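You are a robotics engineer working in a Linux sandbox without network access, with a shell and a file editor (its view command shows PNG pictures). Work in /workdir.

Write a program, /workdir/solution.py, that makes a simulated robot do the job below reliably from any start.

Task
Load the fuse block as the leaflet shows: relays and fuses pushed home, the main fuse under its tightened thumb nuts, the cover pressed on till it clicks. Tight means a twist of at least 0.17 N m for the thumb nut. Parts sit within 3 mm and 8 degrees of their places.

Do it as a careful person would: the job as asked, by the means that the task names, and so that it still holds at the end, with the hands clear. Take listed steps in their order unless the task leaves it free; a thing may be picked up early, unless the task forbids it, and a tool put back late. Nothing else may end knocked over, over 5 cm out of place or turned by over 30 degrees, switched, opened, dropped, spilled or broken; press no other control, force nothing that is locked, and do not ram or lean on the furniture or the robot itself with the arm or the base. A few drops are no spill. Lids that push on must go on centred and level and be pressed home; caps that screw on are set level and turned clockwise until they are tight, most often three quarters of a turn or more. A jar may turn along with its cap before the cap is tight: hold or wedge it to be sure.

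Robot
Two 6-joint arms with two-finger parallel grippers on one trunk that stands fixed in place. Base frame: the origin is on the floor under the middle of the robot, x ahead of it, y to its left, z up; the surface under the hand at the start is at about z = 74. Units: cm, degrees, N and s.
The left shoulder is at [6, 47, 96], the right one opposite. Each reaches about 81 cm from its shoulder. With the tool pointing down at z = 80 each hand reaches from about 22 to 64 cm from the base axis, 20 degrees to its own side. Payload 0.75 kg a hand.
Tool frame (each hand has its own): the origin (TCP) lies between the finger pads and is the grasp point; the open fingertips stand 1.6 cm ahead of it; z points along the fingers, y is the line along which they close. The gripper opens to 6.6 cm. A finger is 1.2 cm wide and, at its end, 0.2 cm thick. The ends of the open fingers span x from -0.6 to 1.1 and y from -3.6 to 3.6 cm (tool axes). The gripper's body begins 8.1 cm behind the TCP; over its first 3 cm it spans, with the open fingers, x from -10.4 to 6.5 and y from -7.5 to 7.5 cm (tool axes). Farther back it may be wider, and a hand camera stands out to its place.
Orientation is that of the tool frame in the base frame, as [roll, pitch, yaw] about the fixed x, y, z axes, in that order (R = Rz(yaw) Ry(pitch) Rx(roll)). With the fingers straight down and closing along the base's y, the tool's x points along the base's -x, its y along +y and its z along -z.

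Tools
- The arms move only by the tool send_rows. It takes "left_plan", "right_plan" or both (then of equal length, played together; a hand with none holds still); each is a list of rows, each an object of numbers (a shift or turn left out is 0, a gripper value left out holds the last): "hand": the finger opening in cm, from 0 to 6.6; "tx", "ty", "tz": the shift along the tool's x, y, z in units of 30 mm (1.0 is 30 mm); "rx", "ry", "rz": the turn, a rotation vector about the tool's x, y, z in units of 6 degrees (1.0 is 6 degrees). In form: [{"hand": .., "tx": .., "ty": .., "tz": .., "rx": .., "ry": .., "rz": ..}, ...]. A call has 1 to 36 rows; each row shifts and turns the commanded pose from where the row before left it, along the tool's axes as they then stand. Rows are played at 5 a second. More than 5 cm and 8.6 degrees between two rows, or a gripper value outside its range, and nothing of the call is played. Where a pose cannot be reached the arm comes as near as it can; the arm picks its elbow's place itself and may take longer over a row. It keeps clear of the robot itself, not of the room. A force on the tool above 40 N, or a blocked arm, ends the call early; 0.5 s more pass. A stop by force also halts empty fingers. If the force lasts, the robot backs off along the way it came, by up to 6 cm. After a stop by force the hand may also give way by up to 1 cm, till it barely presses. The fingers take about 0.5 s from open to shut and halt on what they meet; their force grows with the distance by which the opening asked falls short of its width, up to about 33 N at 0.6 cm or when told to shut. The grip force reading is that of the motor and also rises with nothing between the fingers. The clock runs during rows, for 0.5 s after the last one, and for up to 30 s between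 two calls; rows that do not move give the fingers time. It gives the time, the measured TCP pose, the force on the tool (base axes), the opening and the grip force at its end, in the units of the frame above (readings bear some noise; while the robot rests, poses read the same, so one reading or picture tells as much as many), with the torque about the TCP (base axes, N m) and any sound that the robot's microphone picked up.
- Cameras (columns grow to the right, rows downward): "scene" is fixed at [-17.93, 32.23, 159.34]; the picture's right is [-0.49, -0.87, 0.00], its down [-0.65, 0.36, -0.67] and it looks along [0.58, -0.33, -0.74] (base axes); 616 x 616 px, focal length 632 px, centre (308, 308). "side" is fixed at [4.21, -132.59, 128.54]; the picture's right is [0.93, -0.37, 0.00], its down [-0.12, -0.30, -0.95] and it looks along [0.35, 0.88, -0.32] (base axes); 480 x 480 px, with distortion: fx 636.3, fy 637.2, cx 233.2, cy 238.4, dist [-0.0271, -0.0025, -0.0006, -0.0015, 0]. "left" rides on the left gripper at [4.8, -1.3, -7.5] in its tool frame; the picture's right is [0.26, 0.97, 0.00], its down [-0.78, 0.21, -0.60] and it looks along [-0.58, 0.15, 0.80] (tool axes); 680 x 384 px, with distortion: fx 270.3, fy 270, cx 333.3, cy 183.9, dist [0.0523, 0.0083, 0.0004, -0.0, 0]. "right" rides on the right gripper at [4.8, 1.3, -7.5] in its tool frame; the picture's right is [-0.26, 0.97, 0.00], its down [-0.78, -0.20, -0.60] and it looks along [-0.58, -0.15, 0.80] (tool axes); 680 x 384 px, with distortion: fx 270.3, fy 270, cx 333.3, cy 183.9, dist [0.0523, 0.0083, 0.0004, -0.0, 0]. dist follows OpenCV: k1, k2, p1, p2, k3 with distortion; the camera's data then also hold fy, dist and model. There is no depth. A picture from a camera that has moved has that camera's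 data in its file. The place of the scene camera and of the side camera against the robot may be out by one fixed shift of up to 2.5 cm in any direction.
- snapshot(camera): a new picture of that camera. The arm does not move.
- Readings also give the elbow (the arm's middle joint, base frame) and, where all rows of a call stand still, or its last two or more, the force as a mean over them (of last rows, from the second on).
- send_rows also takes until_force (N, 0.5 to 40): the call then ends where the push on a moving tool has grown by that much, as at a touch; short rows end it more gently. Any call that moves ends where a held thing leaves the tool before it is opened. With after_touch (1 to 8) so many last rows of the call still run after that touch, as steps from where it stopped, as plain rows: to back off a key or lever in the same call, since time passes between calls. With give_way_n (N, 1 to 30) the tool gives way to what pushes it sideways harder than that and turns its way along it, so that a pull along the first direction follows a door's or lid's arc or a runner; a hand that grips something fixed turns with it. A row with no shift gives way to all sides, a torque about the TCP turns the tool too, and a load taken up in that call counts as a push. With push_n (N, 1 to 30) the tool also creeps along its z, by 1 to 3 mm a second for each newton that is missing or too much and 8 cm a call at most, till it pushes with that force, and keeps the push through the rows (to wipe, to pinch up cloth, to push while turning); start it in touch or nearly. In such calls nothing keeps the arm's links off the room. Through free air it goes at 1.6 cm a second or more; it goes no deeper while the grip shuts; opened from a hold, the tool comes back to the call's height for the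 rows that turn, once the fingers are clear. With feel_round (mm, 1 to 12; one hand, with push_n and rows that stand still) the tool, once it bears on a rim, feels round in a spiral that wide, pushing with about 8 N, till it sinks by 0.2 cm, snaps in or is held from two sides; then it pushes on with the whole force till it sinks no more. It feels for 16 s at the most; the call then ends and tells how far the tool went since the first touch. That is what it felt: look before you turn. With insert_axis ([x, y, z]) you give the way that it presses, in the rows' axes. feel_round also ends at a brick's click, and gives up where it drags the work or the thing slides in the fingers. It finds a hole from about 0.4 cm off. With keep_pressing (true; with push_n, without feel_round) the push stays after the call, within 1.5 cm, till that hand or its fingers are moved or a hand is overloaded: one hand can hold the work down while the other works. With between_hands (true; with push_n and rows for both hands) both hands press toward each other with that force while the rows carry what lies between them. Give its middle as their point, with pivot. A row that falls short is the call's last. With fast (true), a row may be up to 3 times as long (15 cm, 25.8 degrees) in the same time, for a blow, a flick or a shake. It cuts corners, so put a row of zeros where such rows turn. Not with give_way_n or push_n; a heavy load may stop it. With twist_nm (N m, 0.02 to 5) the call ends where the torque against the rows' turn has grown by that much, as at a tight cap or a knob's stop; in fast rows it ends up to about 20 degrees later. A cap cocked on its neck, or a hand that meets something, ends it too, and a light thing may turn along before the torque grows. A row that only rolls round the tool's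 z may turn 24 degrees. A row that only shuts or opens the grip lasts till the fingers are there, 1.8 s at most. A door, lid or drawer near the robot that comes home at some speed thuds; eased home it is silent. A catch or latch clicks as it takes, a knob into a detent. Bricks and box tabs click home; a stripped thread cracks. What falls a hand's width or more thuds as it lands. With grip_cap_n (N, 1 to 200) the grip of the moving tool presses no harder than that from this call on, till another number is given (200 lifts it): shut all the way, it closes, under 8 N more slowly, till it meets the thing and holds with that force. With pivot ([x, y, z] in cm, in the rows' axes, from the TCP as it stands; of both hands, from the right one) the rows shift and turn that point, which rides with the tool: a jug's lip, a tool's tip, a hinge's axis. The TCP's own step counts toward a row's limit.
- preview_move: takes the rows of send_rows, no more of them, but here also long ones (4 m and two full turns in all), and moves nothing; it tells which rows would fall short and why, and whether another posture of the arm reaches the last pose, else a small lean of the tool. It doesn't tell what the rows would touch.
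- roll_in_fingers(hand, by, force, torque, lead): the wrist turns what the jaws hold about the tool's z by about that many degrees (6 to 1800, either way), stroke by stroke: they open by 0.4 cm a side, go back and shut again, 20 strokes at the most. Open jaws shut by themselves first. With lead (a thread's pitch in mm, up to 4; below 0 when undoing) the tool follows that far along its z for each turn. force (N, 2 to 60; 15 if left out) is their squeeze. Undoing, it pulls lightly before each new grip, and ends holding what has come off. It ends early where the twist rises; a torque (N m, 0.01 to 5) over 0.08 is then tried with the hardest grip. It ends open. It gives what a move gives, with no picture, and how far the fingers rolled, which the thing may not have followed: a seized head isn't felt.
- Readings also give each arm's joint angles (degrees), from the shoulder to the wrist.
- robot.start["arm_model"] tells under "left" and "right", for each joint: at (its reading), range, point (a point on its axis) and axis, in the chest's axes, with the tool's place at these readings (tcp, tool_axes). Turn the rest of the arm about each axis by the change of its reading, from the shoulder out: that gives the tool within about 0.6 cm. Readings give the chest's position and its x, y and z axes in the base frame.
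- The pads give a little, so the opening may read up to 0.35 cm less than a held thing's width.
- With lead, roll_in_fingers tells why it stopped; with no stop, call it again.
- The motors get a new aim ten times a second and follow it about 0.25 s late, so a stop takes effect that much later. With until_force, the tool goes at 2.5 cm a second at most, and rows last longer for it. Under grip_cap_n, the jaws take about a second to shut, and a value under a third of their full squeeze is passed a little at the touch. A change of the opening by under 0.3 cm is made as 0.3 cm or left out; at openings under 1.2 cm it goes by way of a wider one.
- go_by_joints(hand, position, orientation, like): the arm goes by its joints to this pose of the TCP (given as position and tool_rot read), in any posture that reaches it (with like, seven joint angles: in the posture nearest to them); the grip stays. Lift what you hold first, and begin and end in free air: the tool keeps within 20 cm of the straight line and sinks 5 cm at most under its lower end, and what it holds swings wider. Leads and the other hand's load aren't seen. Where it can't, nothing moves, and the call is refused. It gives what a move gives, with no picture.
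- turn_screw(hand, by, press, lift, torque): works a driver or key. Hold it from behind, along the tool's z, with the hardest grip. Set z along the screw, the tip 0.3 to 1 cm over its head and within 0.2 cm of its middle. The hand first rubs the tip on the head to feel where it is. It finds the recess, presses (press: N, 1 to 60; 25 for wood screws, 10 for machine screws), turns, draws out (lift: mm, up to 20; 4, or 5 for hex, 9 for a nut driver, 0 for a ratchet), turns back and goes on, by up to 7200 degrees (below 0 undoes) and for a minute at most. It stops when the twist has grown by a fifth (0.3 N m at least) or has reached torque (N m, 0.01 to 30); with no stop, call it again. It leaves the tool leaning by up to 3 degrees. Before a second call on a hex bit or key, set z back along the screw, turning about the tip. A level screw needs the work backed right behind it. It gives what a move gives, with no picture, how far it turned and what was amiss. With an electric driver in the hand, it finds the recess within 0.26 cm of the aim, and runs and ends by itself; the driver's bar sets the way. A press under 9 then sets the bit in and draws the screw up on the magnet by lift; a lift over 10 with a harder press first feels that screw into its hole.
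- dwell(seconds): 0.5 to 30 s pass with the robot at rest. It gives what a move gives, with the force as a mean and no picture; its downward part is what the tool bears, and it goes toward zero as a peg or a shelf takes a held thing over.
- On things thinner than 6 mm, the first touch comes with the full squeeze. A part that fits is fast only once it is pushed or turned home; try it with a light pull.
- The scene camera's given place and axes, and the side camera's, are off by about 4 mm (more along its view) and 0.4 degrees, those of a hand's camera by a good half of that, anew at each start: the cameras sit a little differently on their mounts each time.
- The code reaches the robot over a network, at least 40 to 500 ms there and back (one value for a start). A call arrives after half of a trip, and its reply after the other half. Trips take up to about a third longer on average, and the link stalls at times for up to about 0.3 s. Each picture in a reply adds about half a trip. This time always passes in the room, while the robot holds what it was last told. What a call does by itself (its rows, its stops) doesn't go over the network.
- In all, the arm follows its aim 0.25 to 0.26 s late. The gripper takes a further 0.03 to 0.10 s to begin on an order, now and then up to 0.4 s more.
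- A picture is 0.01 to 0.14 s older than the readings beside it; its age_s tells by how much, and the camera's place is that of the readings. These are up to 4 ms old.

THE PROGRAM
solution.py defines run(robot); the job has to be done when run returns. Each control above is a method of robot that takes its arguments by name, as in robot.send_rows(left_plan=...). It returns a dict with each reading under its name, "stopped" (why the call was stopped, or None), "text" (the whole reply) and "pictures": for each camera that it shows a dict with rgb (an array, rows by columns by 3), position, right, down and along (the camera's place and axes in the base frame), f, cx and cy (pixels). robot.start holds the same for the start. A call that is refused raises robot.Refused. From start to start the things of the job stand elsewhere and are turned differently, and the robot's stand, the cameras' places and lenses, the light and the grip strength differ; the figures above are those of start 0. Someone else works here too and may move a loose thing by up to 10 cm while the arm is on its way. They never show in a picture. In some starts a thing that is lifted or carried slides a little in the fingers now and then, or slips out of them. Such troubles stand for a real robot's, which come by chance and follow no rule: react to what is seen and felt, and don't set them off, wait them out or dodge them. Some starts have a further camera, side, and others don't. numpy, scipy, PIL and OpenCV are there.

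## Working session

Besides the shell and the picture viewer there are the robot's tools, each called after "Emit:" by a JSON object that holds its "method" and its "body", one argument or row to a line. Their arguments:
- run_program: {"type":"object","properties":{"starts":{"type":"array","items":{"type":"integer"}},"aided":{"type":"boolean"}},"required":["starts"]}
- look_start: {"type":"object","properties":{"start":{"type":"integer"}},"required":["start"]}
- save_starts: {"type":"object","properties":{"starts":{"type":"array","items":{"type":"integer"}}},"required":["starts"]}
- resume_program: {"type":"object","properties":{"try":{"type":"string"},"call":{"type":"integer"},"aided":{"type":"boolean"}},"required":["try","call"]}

Start 0 reads:
clock: 0.0
left_position: [35.47, 21.97, 101.58]
left_tool_rot: [179.4, -0.7, 179.9]
left_force: [0.3, -0.6, 0.1]
left_moment: [-0.03, -0.03, 0.03]
left_finger_gap: 6.6
left_grasp_force: 0.0
left_joint angles: [40.3, 6.3, 0.0, 90.6, 0.1, 84.0, 40.2]
left_elbow: [12.98, 41.01, 125.21]
right_position: [27.14, -9.83, 107.51]
right_tool_rot: [-179.2, -0.4, -179.8]
right_force: [-0.4, 0.0, -1.1]
right_moment: [0.1, -0.04, -0.02]
right_finger_gap: 6.6
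right_grasp_force: 0.1
right_joint angles: [60.4, 14.7, 0.0, 67.7, 0.0, 98.6, 60.1]
right_elbow: [12.59, -35.39, 123.5]
chest position: [-0.0, 0.01, 96.0]
chest axes: [[1.0, 0.0, 0.0], [0.0, 1.0, 0.0], [0.0, 0.0, 1.0]]
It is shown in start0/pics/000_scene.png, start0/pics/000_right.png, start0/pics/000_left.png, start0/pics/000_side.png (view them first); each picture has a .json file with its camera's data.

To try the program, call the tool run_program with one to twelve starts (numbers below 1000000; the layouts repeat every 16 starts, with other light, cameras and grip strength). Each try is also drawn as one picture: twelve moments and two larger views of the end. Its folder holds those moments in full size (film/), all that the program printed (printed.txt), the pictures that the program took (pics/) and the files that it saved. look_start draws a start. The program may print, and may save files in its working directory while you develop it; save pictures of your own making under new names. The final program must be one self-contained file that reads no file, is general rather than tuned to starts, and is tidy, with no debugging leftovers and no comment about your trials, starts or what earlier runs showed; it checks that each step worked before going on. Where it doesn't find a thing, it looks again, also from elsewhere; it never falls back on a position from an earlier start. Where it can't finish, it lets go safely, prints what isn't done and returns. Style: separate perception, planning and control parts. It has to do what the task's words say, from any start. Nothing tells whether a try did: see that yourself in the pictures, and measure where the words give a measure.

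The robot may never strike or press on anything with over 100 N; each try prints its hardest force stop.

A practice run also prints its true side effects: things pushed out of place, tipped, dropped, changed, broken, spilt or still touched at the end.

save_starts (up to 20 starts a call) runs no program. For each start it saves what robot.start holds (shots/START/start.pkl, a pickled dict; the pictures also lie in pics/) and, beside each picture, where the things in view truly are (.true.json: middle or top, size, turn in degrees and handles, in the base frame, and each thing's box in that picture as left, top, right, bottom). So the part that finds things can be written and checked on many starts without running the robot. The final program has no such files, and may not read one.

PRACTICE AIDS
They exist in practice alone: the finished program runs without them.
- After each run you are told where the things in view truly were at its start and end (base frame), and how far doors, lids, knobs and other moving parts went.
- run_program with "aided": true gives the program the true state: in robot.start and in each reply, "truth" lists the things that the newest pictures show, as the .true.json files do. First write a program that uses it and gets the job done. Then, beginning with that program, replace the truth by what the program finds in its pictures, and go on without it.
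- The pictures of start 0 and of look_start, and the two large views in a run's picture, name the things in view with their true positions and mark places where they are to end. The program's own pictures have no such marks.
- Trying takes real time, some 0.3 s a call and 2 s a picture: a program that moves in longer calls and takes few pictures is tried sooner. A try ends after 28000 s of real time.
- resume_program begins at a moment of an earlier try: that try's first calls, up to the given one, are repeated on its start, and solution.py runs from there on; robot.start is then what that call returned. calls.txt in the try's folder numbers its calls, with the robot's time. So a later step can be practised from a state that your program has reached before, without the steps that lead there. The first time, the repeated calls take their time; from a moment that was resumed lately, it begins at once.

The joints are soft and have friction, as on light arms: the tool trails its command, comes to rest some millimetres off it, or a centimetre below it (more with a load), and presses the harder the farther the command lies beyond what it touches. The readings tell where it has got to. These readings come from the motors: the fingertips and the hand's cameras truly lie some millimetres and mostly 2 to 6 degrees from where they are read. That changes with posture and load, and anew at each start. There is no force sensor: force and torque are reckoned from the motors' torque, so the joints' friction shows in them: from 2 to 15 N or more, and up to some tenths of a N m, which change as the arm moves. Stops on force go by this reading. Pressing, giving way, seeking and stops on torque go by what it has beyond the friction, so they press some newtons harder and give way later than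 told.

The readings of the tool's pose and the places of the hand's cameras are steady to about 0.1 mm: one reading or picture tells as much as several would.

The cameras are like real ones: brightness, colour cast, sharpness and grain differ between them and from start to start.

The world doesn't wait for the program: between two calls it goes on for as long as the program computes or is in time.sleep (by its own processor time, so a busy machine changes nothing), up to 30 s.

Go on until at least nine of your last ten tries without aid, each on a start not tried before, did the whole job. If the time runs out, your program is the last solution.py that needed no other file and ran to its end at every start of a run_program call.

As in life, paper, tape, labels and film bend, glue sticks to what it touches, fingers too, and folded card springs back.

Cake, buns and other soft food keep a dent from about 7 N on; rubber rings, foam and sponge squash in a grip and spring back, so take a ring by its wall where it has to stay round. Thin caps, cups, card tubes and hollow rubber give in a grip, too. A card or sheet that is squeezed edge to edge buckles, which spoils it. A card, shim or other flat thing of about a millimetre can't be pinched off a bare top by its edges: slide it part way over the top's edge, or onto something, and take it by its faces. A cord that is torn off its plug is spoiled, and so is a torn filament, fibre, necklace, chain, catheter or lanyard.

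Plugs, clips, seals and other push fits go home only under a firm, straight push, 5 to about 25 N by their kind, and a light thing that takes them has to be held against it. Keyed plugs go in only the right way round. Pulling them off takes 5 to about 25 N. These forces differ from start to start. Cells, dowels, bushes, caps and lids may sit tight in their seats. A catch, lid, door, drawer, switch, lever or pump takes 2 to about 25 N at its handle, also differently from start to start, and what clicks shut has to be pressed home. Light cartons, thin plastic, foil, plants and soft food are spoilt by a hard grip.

```bash
cd /workdir; ls -laR . | head -50; nproc; free -g; python3 -c "import cv2, numpy, scipy; print(cv2.__version__, numpy.__version__, scipy.__version__)"; for f in start0/pics/*.json; do echo $f; cat $f; echo; done
```

```text
.:
total 16
drwxr-xr-x  4 agent agent 4096 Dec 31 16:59 .
drwxr-xr-x 22 root  root  4096 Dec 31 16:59 ..
drwxr-xr-x  2 agent agent 4096 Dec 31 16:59 pics
drwxr-xr-x  3 agent agent 4096 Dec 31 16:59 start0

./pics:
total 8
drwxr-xr-x 2 agent agent 4096 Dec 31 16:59 .
drwxr-xr-x 4 agent agent 4096 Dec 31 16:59 ..

./start0:
total 12
drwxr-xr-x 3 agent agent 4096 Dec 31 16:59 .
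drwxr-xr-x 4 agent agent 4096 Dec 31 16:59 ..
drwxr-xr-x 2 agent agent 4096 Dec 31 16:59 pics

./start0/pics:
total 1736
drwxr-xr-x 2 agent agent   4096 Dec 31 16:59 .
drwxr-xr-x 3 agent agent   4096 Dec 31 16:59 ..
-rw-r--r-- 1 agent agent    270 Jan  1  1970 000_left.json
-rw-r--r-- 1 agent agent 448772 Jan  1  1970 000_left.png
-rw-r--r-- 1 agent agent    272 Jan  1  1970 000_right.json
-rw-r--r-- 1 agent agent 405639 Jan  1  1970 000_right.png
-rw-r--r-- 1 agent agent    196 Jan  1  1970 000_scene.json
-rw-r--r-- 1 agent agent 553206 Jan  1  1970 000_scene.png
-rw-r--r-- 1 agent agent    277 Jan  1  1970 000_side.json
-rw-r--r-- 1 agent agent 333228 Jan  1  1970 000_side.png
2
               total        used        free      shared  buff/cache   available
Mem:               3           0           3           0           0           3
Swap:              0           0           0
4.12.0 2.3.5 1.16.1
start0/pics/000_left.json
{"position": [30.66, 20.61, 109.09], "right": [-0.2535, 0.9673, 0.0125], "down": [0.7836, 0.1978, 0.5889], "along": [0.5671, 0.159, -0.8081], "f": 270.3, "cx": 333.3, "cy": 183.9, "fy": 270.0, "dist": [0.0523, 0.0083, 0.0004, -0.0, 0], "model": "radial", "age_s": 0.033}
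start0/pics/000_right.json
{"position": [22.56, -8.45, 115.03], "right": [0.2531, 0.9673, -0.0158], "down": [0.7805, -0.1946, 0.5941], "along": [0.5716, -0.1627, -0.8042], "f": 270.3, "cx": 333.3, "cy": 183.9, "fy": 270.0, "dist": [0.0523, 0.0083, 0.0004, -0.0, 0], "model": "radial", "age_s": 0.04}
start0/pics/000_scene.json
{"position": [-17.93, 32.23, 159.34], "right": [-0.488, -0.8728, 0.0], "down": [-0.649, 0.3629, -0.6687], "along": [0.5837, -0.3263, -0.7435], "f": 632.3, "cx": 308.0, "cy": 308.0, "age_s": 0.121}
start0/pics/000_side.json
{"position": [4.21, -132.59, 128.54], "right": [0.9273, -0.3743, 0.0], "down": [-0.121, -0.2999, -0.9463], "along": [0.3542, 0.8775, -0.3234], "f": 636.3, "cx": 233.2, "cy": 238.4, "fy": 637.2, "dist": [-0.0271, -0.0025, -0.0006, -0.0015, 0], "model": "radial", "age_s": 0.067}
```

View /workdir/start0/pics/000_scene.png

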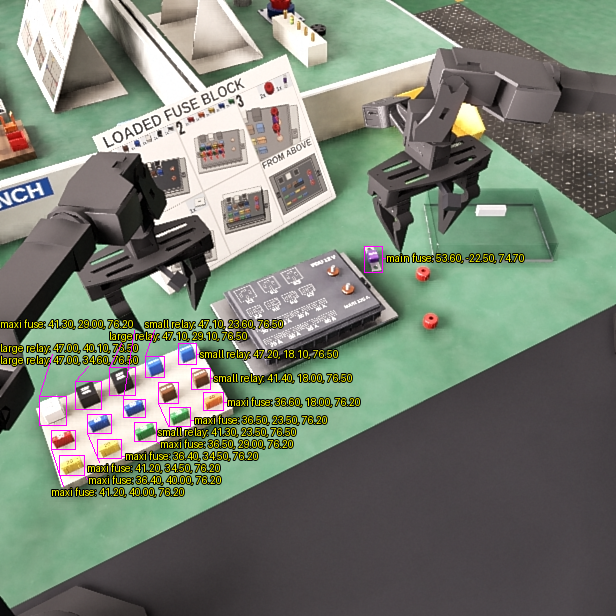

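View /workdir/start0/pics/000_right.png

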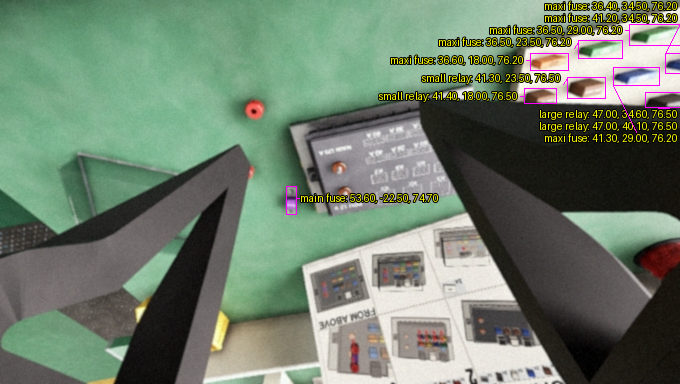

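View /workdir/start0/pics/000_left.png

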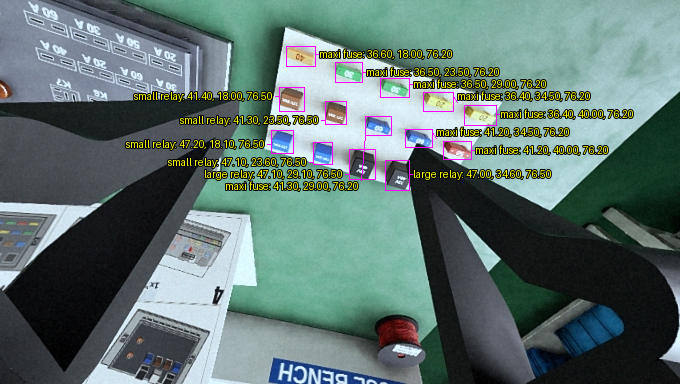

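View /workdir/start0/pics/000_side.png

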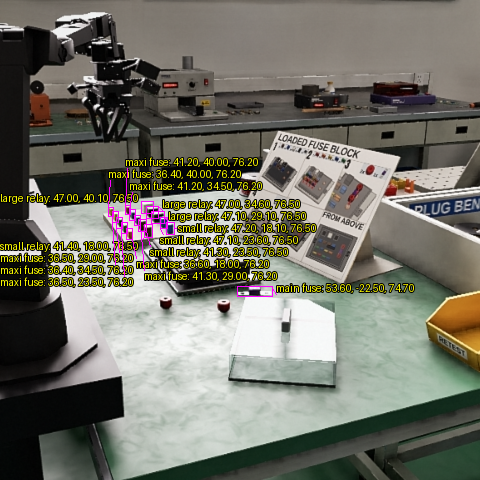

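Emit:
{"method": "save_starts", "body": {
  "starts": [0,1,2,3,4,5,6,7,8,9,10,11,12,13,14,15]
}}

```text
shots/0: start.pkl, pics/000_scene.true.json, pics/000_right.true.json, pics/000_left.true.json, pics/000_side.true.json
shots/1: start.pkl, pics/000_scene.true.json, pics/000_right.true.json, pics/000_left.true.json, pics/000_side.true.json
shots/2: start.pkl, pics/000_scene.true.json, pics/000_right.true.json, pics/000_left.true.json, pics/000_side.true.json
shots/3: start.pkl, pics/000_scene.true.json, pics/000_right.true.json, pics/000_left.true.json, pics/000_side.true.json
shots/4: start.pkl, pics/000_scene.true.json, pics/000_right.true.json, pics/000_left.true.json, pics/000_side.true.json
shots/5: start.pkl, pics/000_scene.true.json, pics/000_right.true.json, pics/000_left.true.json, pics/000_side.true.json
shots/6: start.pkl, pics/000_scene.true.json, pics/000_right.true.json, pics/000_left.true.json, pics/000_side.true.json
shots/7: start.pkl, pics/000_scene.true.json, pics/000_right.true.json, pics/000_left.true.json, pics/000_side.true.json
shots/8: start.pkl, pics/000_scene.true.json, pics/000_right.true.json, pics/000_left.true.json, pics/000_side.true.json
shots/9: start.pkl, pics/000_scene.true.json, pics/000_right.true.json, pics/000_left.true.json, pics/000_side.true.json
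shots/10: start.pkl, pics/000_scene.true.json, pics/000_right.true.json, pics/000_left.true.json, pics/000_side.true.json
shots/11: start.pkl, pics/000_scene.true.json, pics/000_right.true.json, pics/000_left.true.json, pics/000_side.true.json
shots/12: start.pkl, pics/000_scene.true.json, pics/000_right.true.json, pics/000_left.true.json, pics/000_side.true.json
shots/13: start.pkl, pics/000_scene.true.json, pics/000_right.true.json, pics/000_left.true.json, pics/000_side.true.json
shots/14: start.pkl, pics/000_scene.true.json, pics/000_right.true.json, pics/000_left.true.json, pics/000_side.true.json
shots/15: start.pkl, pics/000_scene.true.json, pics/000_right.true.json, pics/000_left.true.json, pics/000_side.true.json
```

```bash
cd /workdir; ls -R shots/0 shots/1; cat shots/0/pics/000_scene.true.json; echo; python3 -c "
import pickle
d=pickle.load(open('shots/0/start.pkl','rb'))
for k,v in d.items():
    if k=='pictures':
        for c,p in v.items(): print(c,{a:(b if a!='rgb' else b.shape) for a,b in p.items()})
    else: print(k,':',v)
"
```

```text
shots/0:
pics
start.pkl

shots/0/pics:
000_left.json
000_left.png
000_left.true.json
000_right.json
000_right.png
000_right.true.json
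000_scene.json
000_scene.png
000_scene.true.json
000_side.json
000_side.png
000_side.true.json

shots/1:
pics
start.pkl

shots/1/pics:
000_left.json
000_left.png
000_left.true.json
000_right.json
000_right.png
000_right.true.json
000_scene.json
000_scene.png
000_scene.true.json
000_side.json
000_side.png
000_side.true.json
{"time_s": 0.0, "things": [{"name": "main fuse", "centre": [53.6, -22.5, 74.7], "size": [1.9, 7.0, 1.4], "yaw": -109.0, "tilt": 0, "foot_top_z": [74.0, 75.4], "box": [364, 246, 382, 272]}, {"name": "large relay", "centre": [47.0, 34.6, 76.5], "size": [2.8, 2.8, 3.6], "yaw": 91.0, "tilt": 0, "foot_top_z": [74.7, 78.3], "box": [75, 381, 101, 409]}, {"name": "large relay", "centre": [47.0, 40.1, 76.5], "size": [2.8, 2.8, 3.6], "yaw": 91.0, "tilt": 0, "foot_top_z": [74.7, 78.3], "box": [39, 396, 66, 425]}, {"name": "large relay", "centre": [47.1, 29.1, 76.5], "size": [2.8, 2.8, 3.6], "yaw": 91.0, "tilt": 0, "foot_top_z": [74.7, 78.3], "box": [109, 367, 135, 395]}, {"name": "small relay", "centre": [47.1, 23.6, 76.5], "size": [2.3, 1.6, 3.7], "yaw": 91.0, "tilt": 0, "foot_top_z": [74.7, 78.4], "box": [145, 356, 164, 377]}, {"name": "small relay", "centre": [41.4, 18.0, 76.5], "size": [2.3, 1.6, 3.7], "yaw": 91.0, "tilt": 0, "foot_top_z": [74.7, 78.4], "box": [191, 368, 210, 389]}, {"name": "small relay", "centre": [41.3, 23.5, 76.5], "size": [2.3, 1.6, 3.7], "yaw": 91.0, "tilt": 0, "foot_top_z": [74.7, 78.4], "box": [158, 382, 178, 403]}, {"name": "small relay", "centre": [47.2, 18.1, 76.5], "size": [2.3, 1.6, 3.7], "yaw": 91.0, "tilt": 0, "foot_top_z": [74.7, 78.4], "box": [178, 343, 196, 364]}, {"name": "maxi fuse", "centre": [36.5, 29.0, 76.2], "size": [2.9, 0.9, 3.4], "yaw": 91.0, "tilt": 0, "foot_top_z": [74.5, 78.0], "box": [134, 422, 156, 441]}, {"name":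 "maxi fuse", "centre": [41.2, 34.5, 76.2], "size": [2.9, 0.9, 3.4], "yaw": 91.0, "tilt": 0, "foot_top_z": [74.5, 78.0], "box": [87, 414, 111, 433]}, {"name": "maxi fuse", "centre": [36.4, 40.0, 76.2], "size": [2.9, 0.9, 3.4], "yaw": 91.0, "tilt": 0, "foot_top_z": [74.5, 78.0], "box": [59, 455, 84, 475]}, {"name": "maxi fuse", "centre": [36.6, 18.0, 76.2], "size": [2.9, 0.9, 3.4], "yaw": 91.0, "tilt": 0, "foot_top_z": [74.5, 78.0], "box": [203, 392, 223, 410]}, {"name": "maxi fuse", "centre": [36.4, 34.5, 76.2], "size": [2.9, 0.9, 3.4], "yaw": 91.0, "tilt": 0, "foot_top_z": [74.5, 78.0], "box": [97, 439, 121, 458]}, {"name": "maxi fuse", "centre": [41.2, 40.0, 76.2], "size": [2.9, 0.9, 3.4], "yaw": 91.0, "tilt": 0, "foot_top_z": [74.5, 78.0], "box": [51, 430, 75, 449]}, {"name": "maxi fuse", "centre": [36.5, 23.5, 76.2], "size": [2.9, 0.9, 3.4], "yaw": 91.0, "tilt": 0, "foot_top_z": [74.5, 78.0], "box": [169, 407, 190, 426]}, {"name": "maxi fuse", "centre": [41.3, 29.0, 76.2], "size": [2.9, 0.9, 3.4], "yaw": 91.0, "tilt": 0, "foot_top_z": [74.5, 78.0], "box": [123, 399, 145, 417]}]}
stopped : None
text : clock: 0.0
left_position: [35.47, 21.97, 101.58]
left_tool_rot: [179.4, -0.7, 179.9]
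left_force: [0.3, -0.6, 0.1]
left_moment: [-0.03, -0.03, 0.03]
left_finger_gap: 6.6
left_grasp_force: 0.0
left_joint angles: [40.3, 6.3, 0.0, 90.6, 0.1, 84.0, 40.2]
left_elbow: [12.98, 41.01, 125.21]
right_position: [27.14, -9.83, 107.51]
right_tool_rot: [-179.2, -0.4, -179.8]
right_force: [-0.4, 0.0, -1.1]
right_moment: [0.1, -0.04, -0.02]
right_finger_gap: 6.6
right_grasp_force: 0.1
right_joint angles: [60.4, 14.7, 0.0, 67.7, 0.0, 98.6, 60.1]
right_elbow: [12.59, -35.39, 123.5]
chest position: [-0.0, 0.01, 96.0]
chest axes: [[1.0, 0.0, 0.0], [0.0, 1.0, 0.0], [0.0, 0.0, 1.0]]
clock : 0.0
left_position : [35.47, 21.97, 101.58]
left_tool_rot : [179.4, -0.7, 179.9]
left_force : [0.3, -0.6, 0.1]
left_moment : [-0.03, -0.03, 0.03]
left_finger_gap : 6.6
left_grasp_force : 0.0
left_joint angles : [40.3, 6.3, 0.0, 90.6, 0.1, 84.0, 40.2]
left_elbow : [12.98, 41.01, 125.21]
right_position : [27.14, -9.83, 107.51]
right_tool_rot : [-179.2, -0.4, -179.8]
right_force : [-0.4, 0.0, -1.1]
right_moment : [0.1, -0.04, -0.02]
right_finger_gap : 6.6
right_grasp_force : 0.1
right_joint angles : [60.4, 14.7, 0.0, 67.7, 0.0, 98.6, 60.1]
right_elbow : [12.59, -35.39, 123.5]
chest position : [-0.0, 0.01, 96.0]
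chest axes : [[1.0, 0.0, 0.0], [0.0, 1.0, 0.0], [0.0, 0.0, 1.0]]
scene {'position': array([-17.93,  32.23, 159.34]), 'right': array([-0.488 , -0.8728,  0.    ]), 'down': array([-0.649 ,  0.3629, -0.6687]), 'along': array([ 0.5837, -0.3263, -0.7435]), 'f': 632.3, 'cx': 308.0, 'cy': 308.0, 'age_s': 0.121, 'rgb': (616, 616, 3)}
right {'position': array([ 22.56,  -8.45, 115.03]), 'right': array([ 0.2531,  0.9673, -0.0158]), 'down': array([ 0.7805, -0.1946,  0.5941]), 'along': array([ 0.5716, -0.1627, -0.8042]), 'f': 270.3, 'cx': 333.3, 'cy': 183.9, 'fy': 270.0, 'dist': array([ 0.0523,  0.0083,  0.0004, -0.    ,  0.    ]), 'model': 'radial', 'age_s': 0.04, 'rgb': (384, 680, 3)}
left {'position': array([ 30.66,  20.61, 109.09]), 'right': array([-0.2535,  0.9673,  0.0125]), 'down': array([0.7836, 0.1978, 0.5889]), 'along': array([ 0.5671,  0.159 , -0.8081]), 'f': 270.3, 'cx': 333.3, 'cy': 183.9, 'fy': 270.0, 'dist': array([ 0.0523,  0.0083,  0.0004, -0.    ,  0.    ]), 'model': 'radial', 'age_s': 0.033, 'rgb': (384, 680, 3)}
side {'position': array([   4.21, -132.59,  128.54]), 'right': array([ 0.9273, -0.3743,  0.    ]), 'down': array([-0.121 , -0.2999, -0.9463]), 'along': array([ 0.3542,  0.8775, -0.3234]), 'f': 636.3, 'cx': 233.2, 'cy': 238.4, 'fy': 637.2, 'dist': array([-0.0271, -0.0025, -0.0006, -0.0015,  0.    ]), 'model': 'radial', 'age_s': 0.067, 'rgb': (480, 480, 3)}
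arm_model : {'left': {'at': [40.33, 6.32, 0.0, 90.62, 0.08, 84.02, 40.18], 'range': [[-175.0, 175.0], [-104.0, 70.0], [0.0, 0.0], [2.0, 178.0], [-175.0, 175.0], [-105.0, 126.0], [-175.0, 175.0]], 'point': [[6.0, 47.0, -4.8], [6.0, 47.0, 0.0], [6.0, 47.0, 0.0], [13.03, 41.03, 29.16], [28.17, 28.18, 26.74], [35.73, 21.76, 25.54], [35.59, 21.86, 15.06]], 'axis': [[0.0, 0.0, -1.0], [0.6472, 0.7623, 0.0], [0.0, 0.0, 0.0], [0.6472, 0.7623, 0.0], [-0.7567, 0.6425, 0.1209], [0.6471, 0.7624, -0.0014], [0.0137, -0.0098, 0.9999]], 'slides': [False, False, False, False, False, False, False], 'tcp': [35.47, 21.95, 5.56], 'tool_axes': [[-0.9999, 0.0017, 0.013], [0.0018, 1.0, 0.0098], [-0.0129, 0.0098, -0.9999]]}, 'right': {'at': [60.38, 14.68, 0.0, 67.7, 0.0, 98.58, 60.12], 'range': [[-175.0, 175.0], [-104.0, 70.0], [0.0, 0.0], [2.0, 178.0], [-175.0, 175.0], [-105.0, 126.0], [-175.0, 175.0]], 'point': [[6.0, -47.0, -4.81], [6.0, -47.0, 0.0], [6.0, -47.0, 0.0], [12.61, -35.38, 27.51], [22.4, -18.15, 30.16], [27.3, -9.53, 31.49], [27.21, -9.68, 21.02]], 'axis': [[0.0, 0.0, 1.0], [-0.8693, 0.4942, 0.0], [0.0, 0.0, 0.0], [-0.8693, 0.4942, 0.0], [0.4899, 0.8617, 0.1326], [-0.8693, 0.4942, 0.0001], [-0.0084, -0.0146, -0.9999]], 'slides': [False, False, False, False, False, False, False], 'tcp': [27.14, -9.82, 11.52], 'tool_axes': [[-1.0, -0.0037, 0.0076], [-0.0038, 0.9999, -0.0145], [-0.0076, -0.0146, -0.9999]]}}
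```

```bash
cd /workdir; python3 -c "
import pickle, cv2, numpy as np
ims=[]
for s in range(16):
    d=pickle.load(open(f'shots/{s}/start.pkl','rb'))
    print(s, {c:p['rgb'].shape for c,p in d['pictures'].items()}, d['pictures']['scene']['position'], d['pictures']['scene']['f'], d['pictures']['left']['f'], d['left_position'], d['right_position'])
    im=d['pictures']['scene']['rgb'][:,:,::-1].copy()
    im=cv2.resize(im,(616,616))
    cv2.putText(im,str(s),(10,40),0,1.3,(0,0,255),3)
    ims.append(im)
for k in range(4):
    a=ims[4*k:4*k+4]
    cv2.imwrite(f'/tmp/m{k}.png',np.vstack([np.hstack(a[:2]),np.hstack(a[2:])]))
"
```

```text
0 {'scene': (616, 616, 3), 'right': (384, 680, 3), 'left': (384, 680, 3), 'side': (480, 480, 3)} [-17.93  32.23 159.34] 632.3 270.3 [35.47, 21.97, 101.58] [27.14, -9.83, 107.51]
1 {'scene': (616, 616, 3), 'right': (384, 680, 3), 'left': (384, 680, 3), 'side': (480, 480, 3)} [ 59.54 -11.21 226.18] 763.9 270.3 [34.35, 23.9, 109.27] [34.59, -6.69, 96.15]
2 {'scene': (616, 616, 3), 'right': (384, 680, 3), 'left': (384, 680, 3), 'side': (480, 480, 3)} [ 76.18  48.12 168.54] 552.0 270.3 [35.88, 21.36, 102.11] [33.64, -10.31, 101.26]
3 {'scene': (616, 616, 3), 'right': (384, 680, 3), 'left': (384, 680, 3), 'side': (480, 480, 3)} [ 29.    73.88 141.19] 579.1 270.3 [26.36, 11.98, 108.47] [32.61, -13.35, 102.05]
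4 {'scene': (616, 616, 3), 'right': (384, 680, 3), 'left': (384, 680, 3), 'side': (480, 480, 3)} [  18.05 -110.3   169.58] 846.2 270.3 [39.37, 23.85, 100.74] [28.22, -5.84, 105.1]
5 {'scene': (616, 616, 3), 'right': (384, 680, 3), 'left': (384, 680, 3), 'side': (480, 480, 3)} [ 15.11 -90.97 141.09] 810.6 270.3 [37.09, 27.52, 103.0] [33.73, -10.26, 103.12]
6 {'scene': (616, 616, 3), 'right': (384, 680, 3), 'left': (384, 680, 3), 'side': (480, 480, 3)} [111.74  20.06 195.87] 667.2 270.3 [38.31, 25.55, 104.49] [34.69, -5.89, 96.17]
7 {'scene': (616, 616, 3), 'right': (384, 680, 3), 'left': (384, 680, 3), 'side': (480, 480, 3)} [ 92.41 -46.84 169.18] 608.0 270.3 [32.55, 13.57, 102.96] [33.73, -10.21, 103.11]
8 {'scene': (616, 616, 3), 'right': (384, 680, 3), 'left': (384, 680, 3), 'side': (480, 480, 3)} [-27.27  36.87 147.39] 619.4 270.3 [35.63, 21.79, 103.25] [27.56, -8.61, 107.92]
9 {'scene': (616, 616, 3), 'right': (384, 680, 3), 'left': (384, 680, 3), 'side': (480, 480, 3)} [ 94.2    3.57 165.5 ] 521.4 270.3 [35.49, 22.03, 106.73] [33.83, -9.87, 102.7]
10 {'scene': (616, 616, 3), 'right': (384, 680, 3), 'left': (384, 680, 3), 'side': (480, 480, 3)} [ 45.57  67.33 153.63] 550.3 270.3 [33.88, 24.49, 104.71] [34.65, -6.38, 101.3]
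11 {'scene': (616, 616, 3), 'right': (384, 680, 3), 'left': (384, 680, 3), 'side': (480, 480, 3)} [ 71.65  46.84 163.69] 565.4 270.3 [35.98, 21.17, 104.39] [34.01, -9.09, 100.24]
12 {'scene': (616, 616, 3), 'right': (384, 680, 3), 'left': (384, 680, 3), 'side': (480, 480, 3)} [ 78.86  65.52 151.63] 524.6 270.3 [34.5, 23.48, 104.11] [33.81, -9.79, 99.11]
13 {'scene': (616, 616, 3), 'right': (384, 680, 3), 'left': (384, 680, 3), 'side': (480, 480, 3)} [  38.09 -120.49  167.06] 846.2 270.3 [38.69, 27.78, 106.87] [27.88, -7.41, 108.58]
14 {'scene': (616, 616, 3), 'right': (384, 680, 3), 'left': (384, 680, 3), 'side': (480, 480, 3)} [-24.26  39.82 141.77] 610.3 270.3 [26.16, 12.31, 108.88] [34.44, -7.01, 96.13]
15 {'scene': (616, 616, 3), 'right': (384, 680, 3), 'left': (384, 680, 3), 'side': (480, 480, 3)} [ 10.21  70.74 195.63] 846.2 270.3 [43.11, 31.27, 101.34] [27.93, -7.34, 108.49]
```

View /tmp/m0.png

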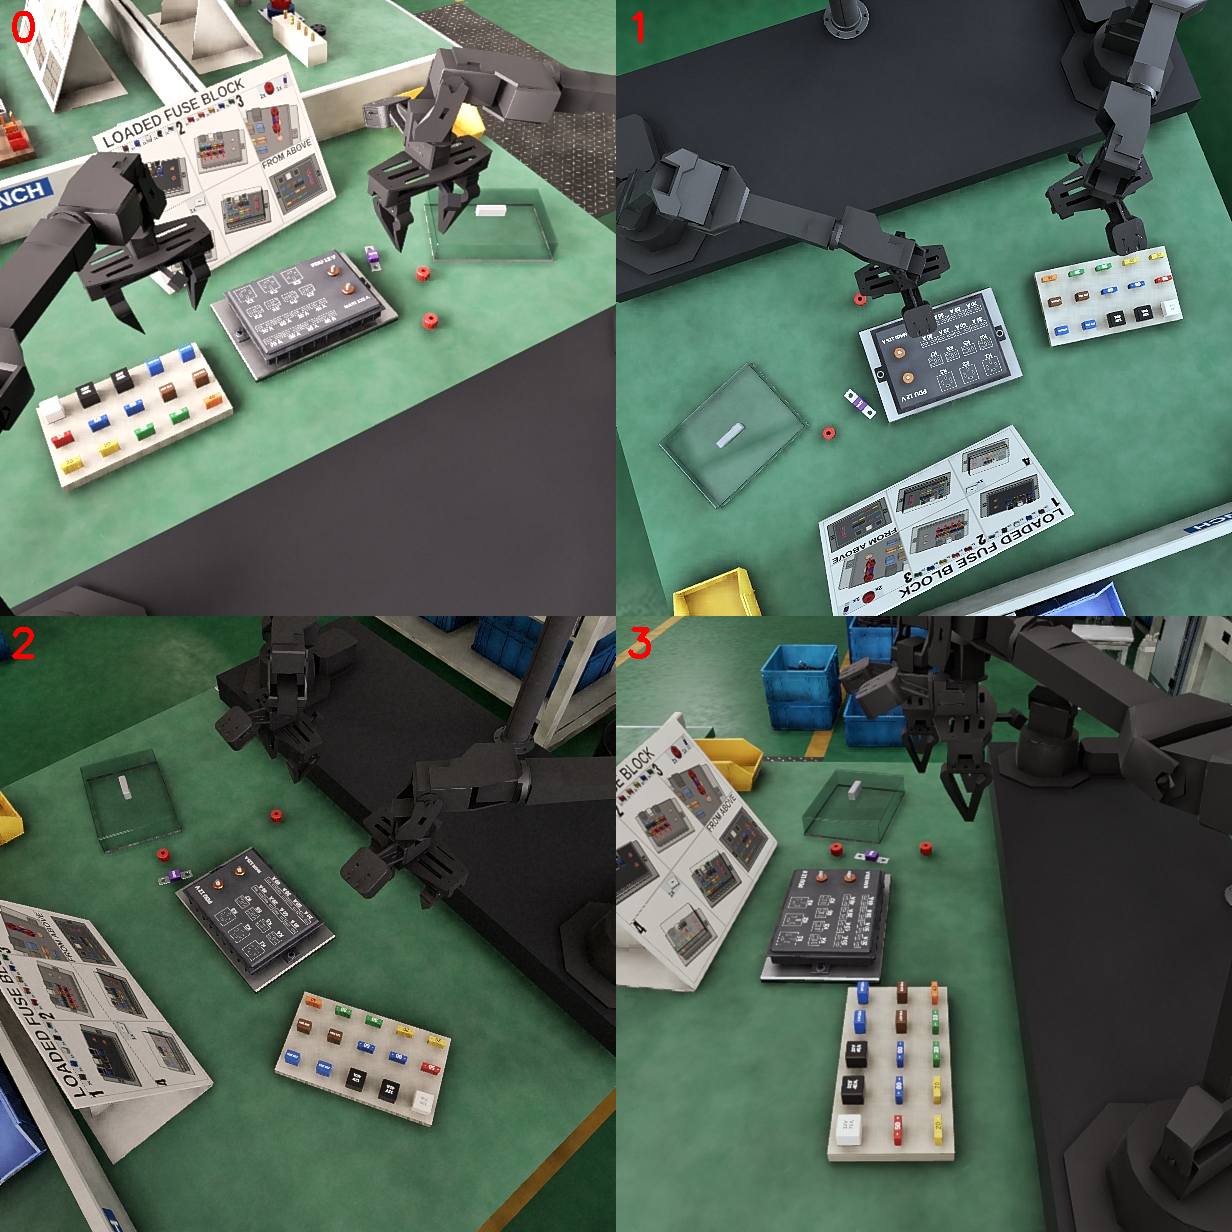

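View /tmp/m1.png

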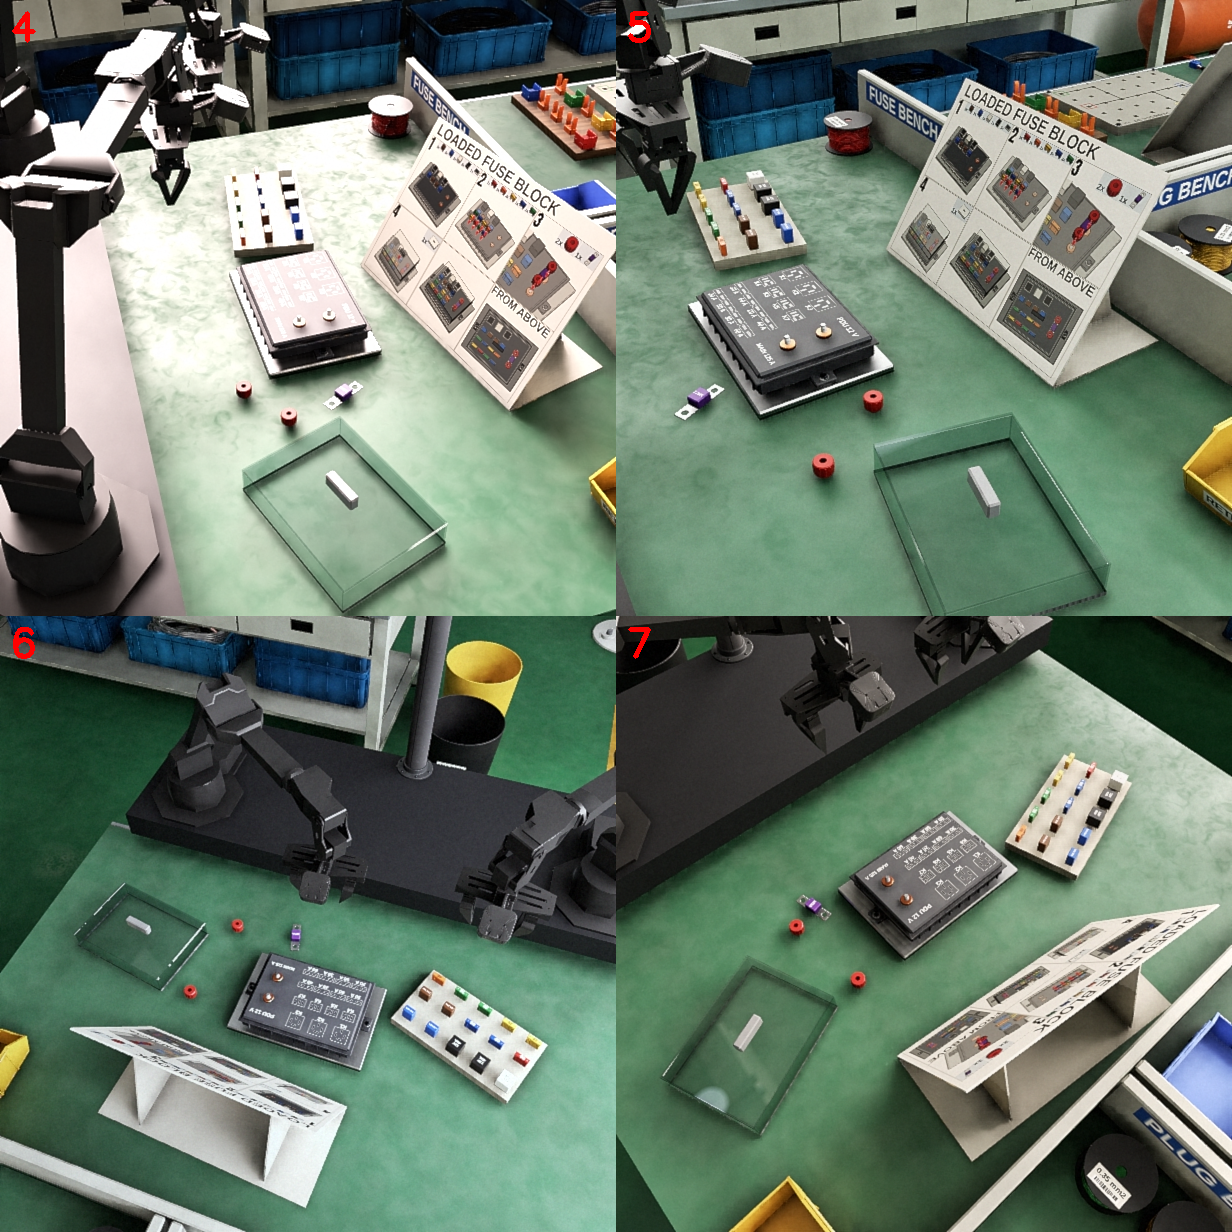

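View /tmp/m2.png

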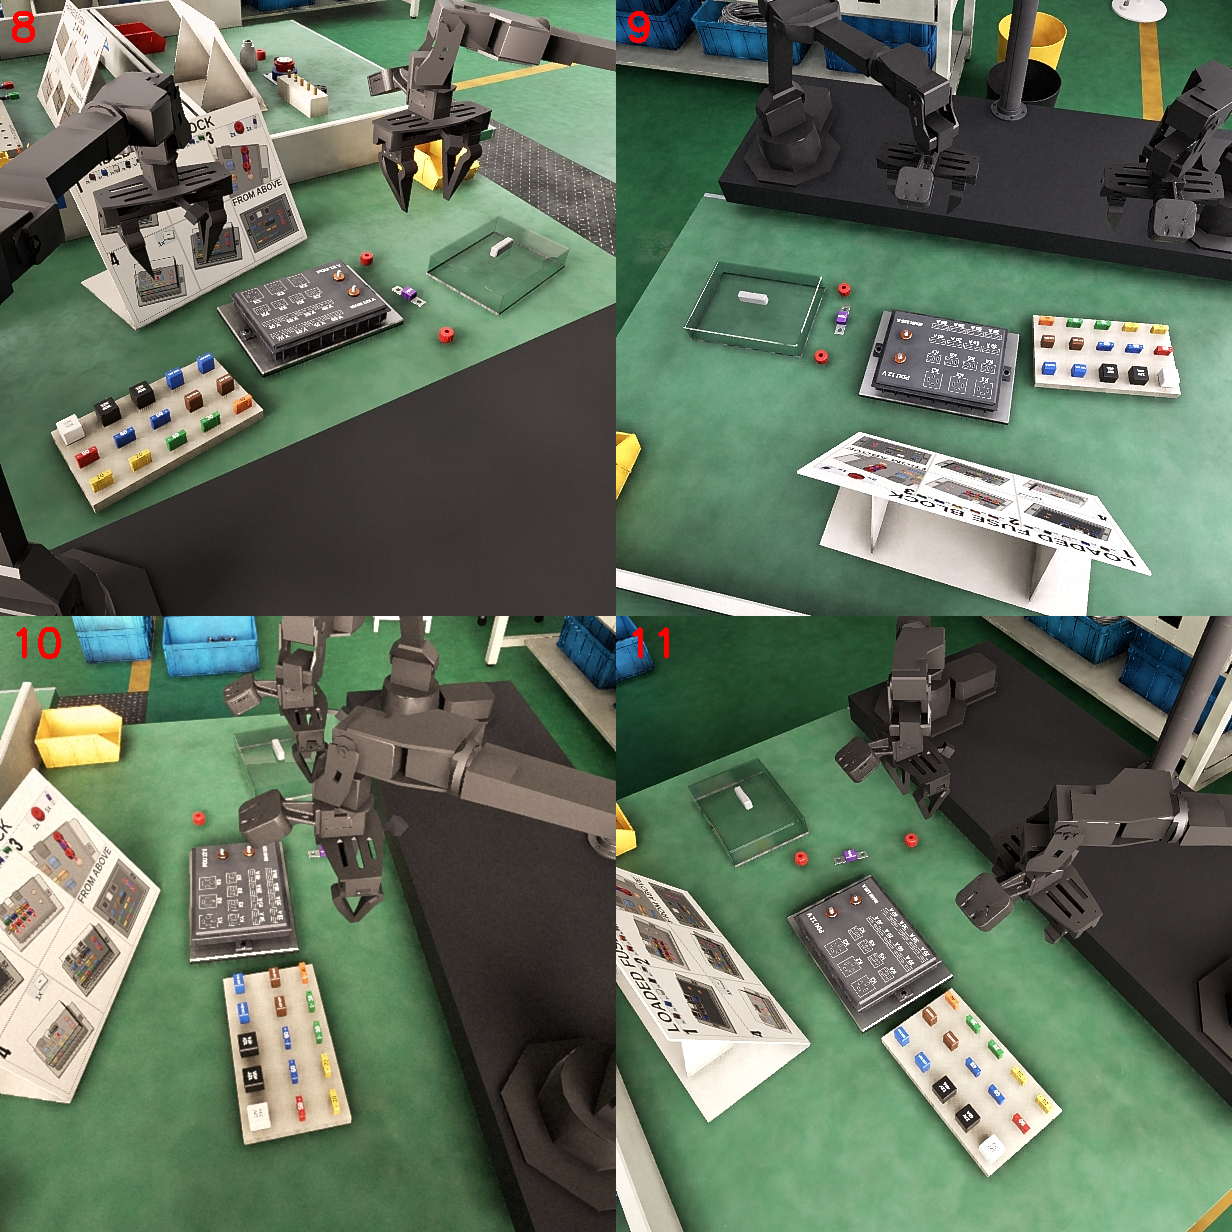

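View /tmp/m3.png

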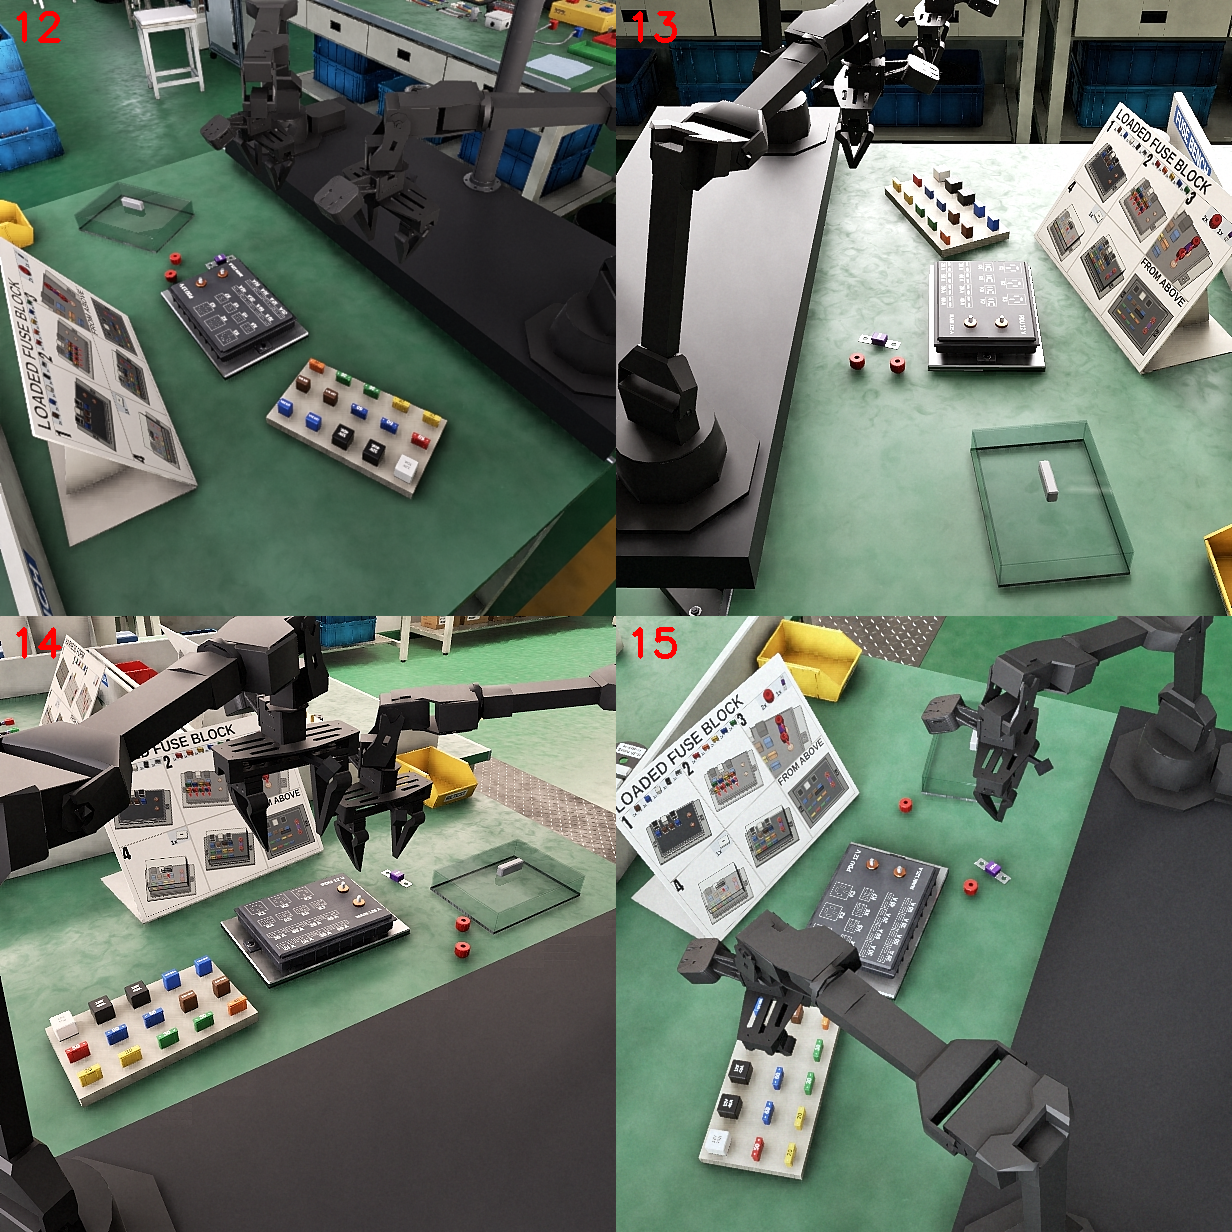

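Emit:
{"method": "look_start", "body": {
  "start": 5
}}

```text
clock: 0.0
left_position: [37.09, 27.52, 103.0]
left_tool_rot: [179.5, -0.7, 179.9]
left_force: [-0.6, -0.2, 0.4]
left_moment: [0.01, -0.03, 0.02]
left_finger_gap: 6.6
left_grasp_force: 0.0
left_joint angles: [32.1, 2.2, 0.0, 93.1, 0.0, 85.6, 31.9]
left_elbow: [12.0, 43.21, 125.69]
right_position: [33.73, -10.26, 103.12]
right_tool_rot: [-179.3, -0.6, -179.7]
right_force: [0.3, -0.7, -0.7]
right_moment: [-0.04, 0.04, -0.05]
right_finger_gap: 6.6
right_grasp_force: 0.1
right_joint angles: [52.9, 21.1, 0.0, 66.5, 0.1, 93.3, 52.6]
right_elbow: [15.91, -33.91, 121.82]
chest position: [0.0, -0.01, 96.0]
chest axes: [[1.0, 0.0, 0.0], [0.0, 1.0, 0.0], [0.0, 0.0, 1.0]]
pictures: runs/002_start5/pics/000_scene.png, runs/002_start5/pics/000_right.png, runs/002_start5/pics/000_left.png, runs/002_start5/pics/000_side.png
```

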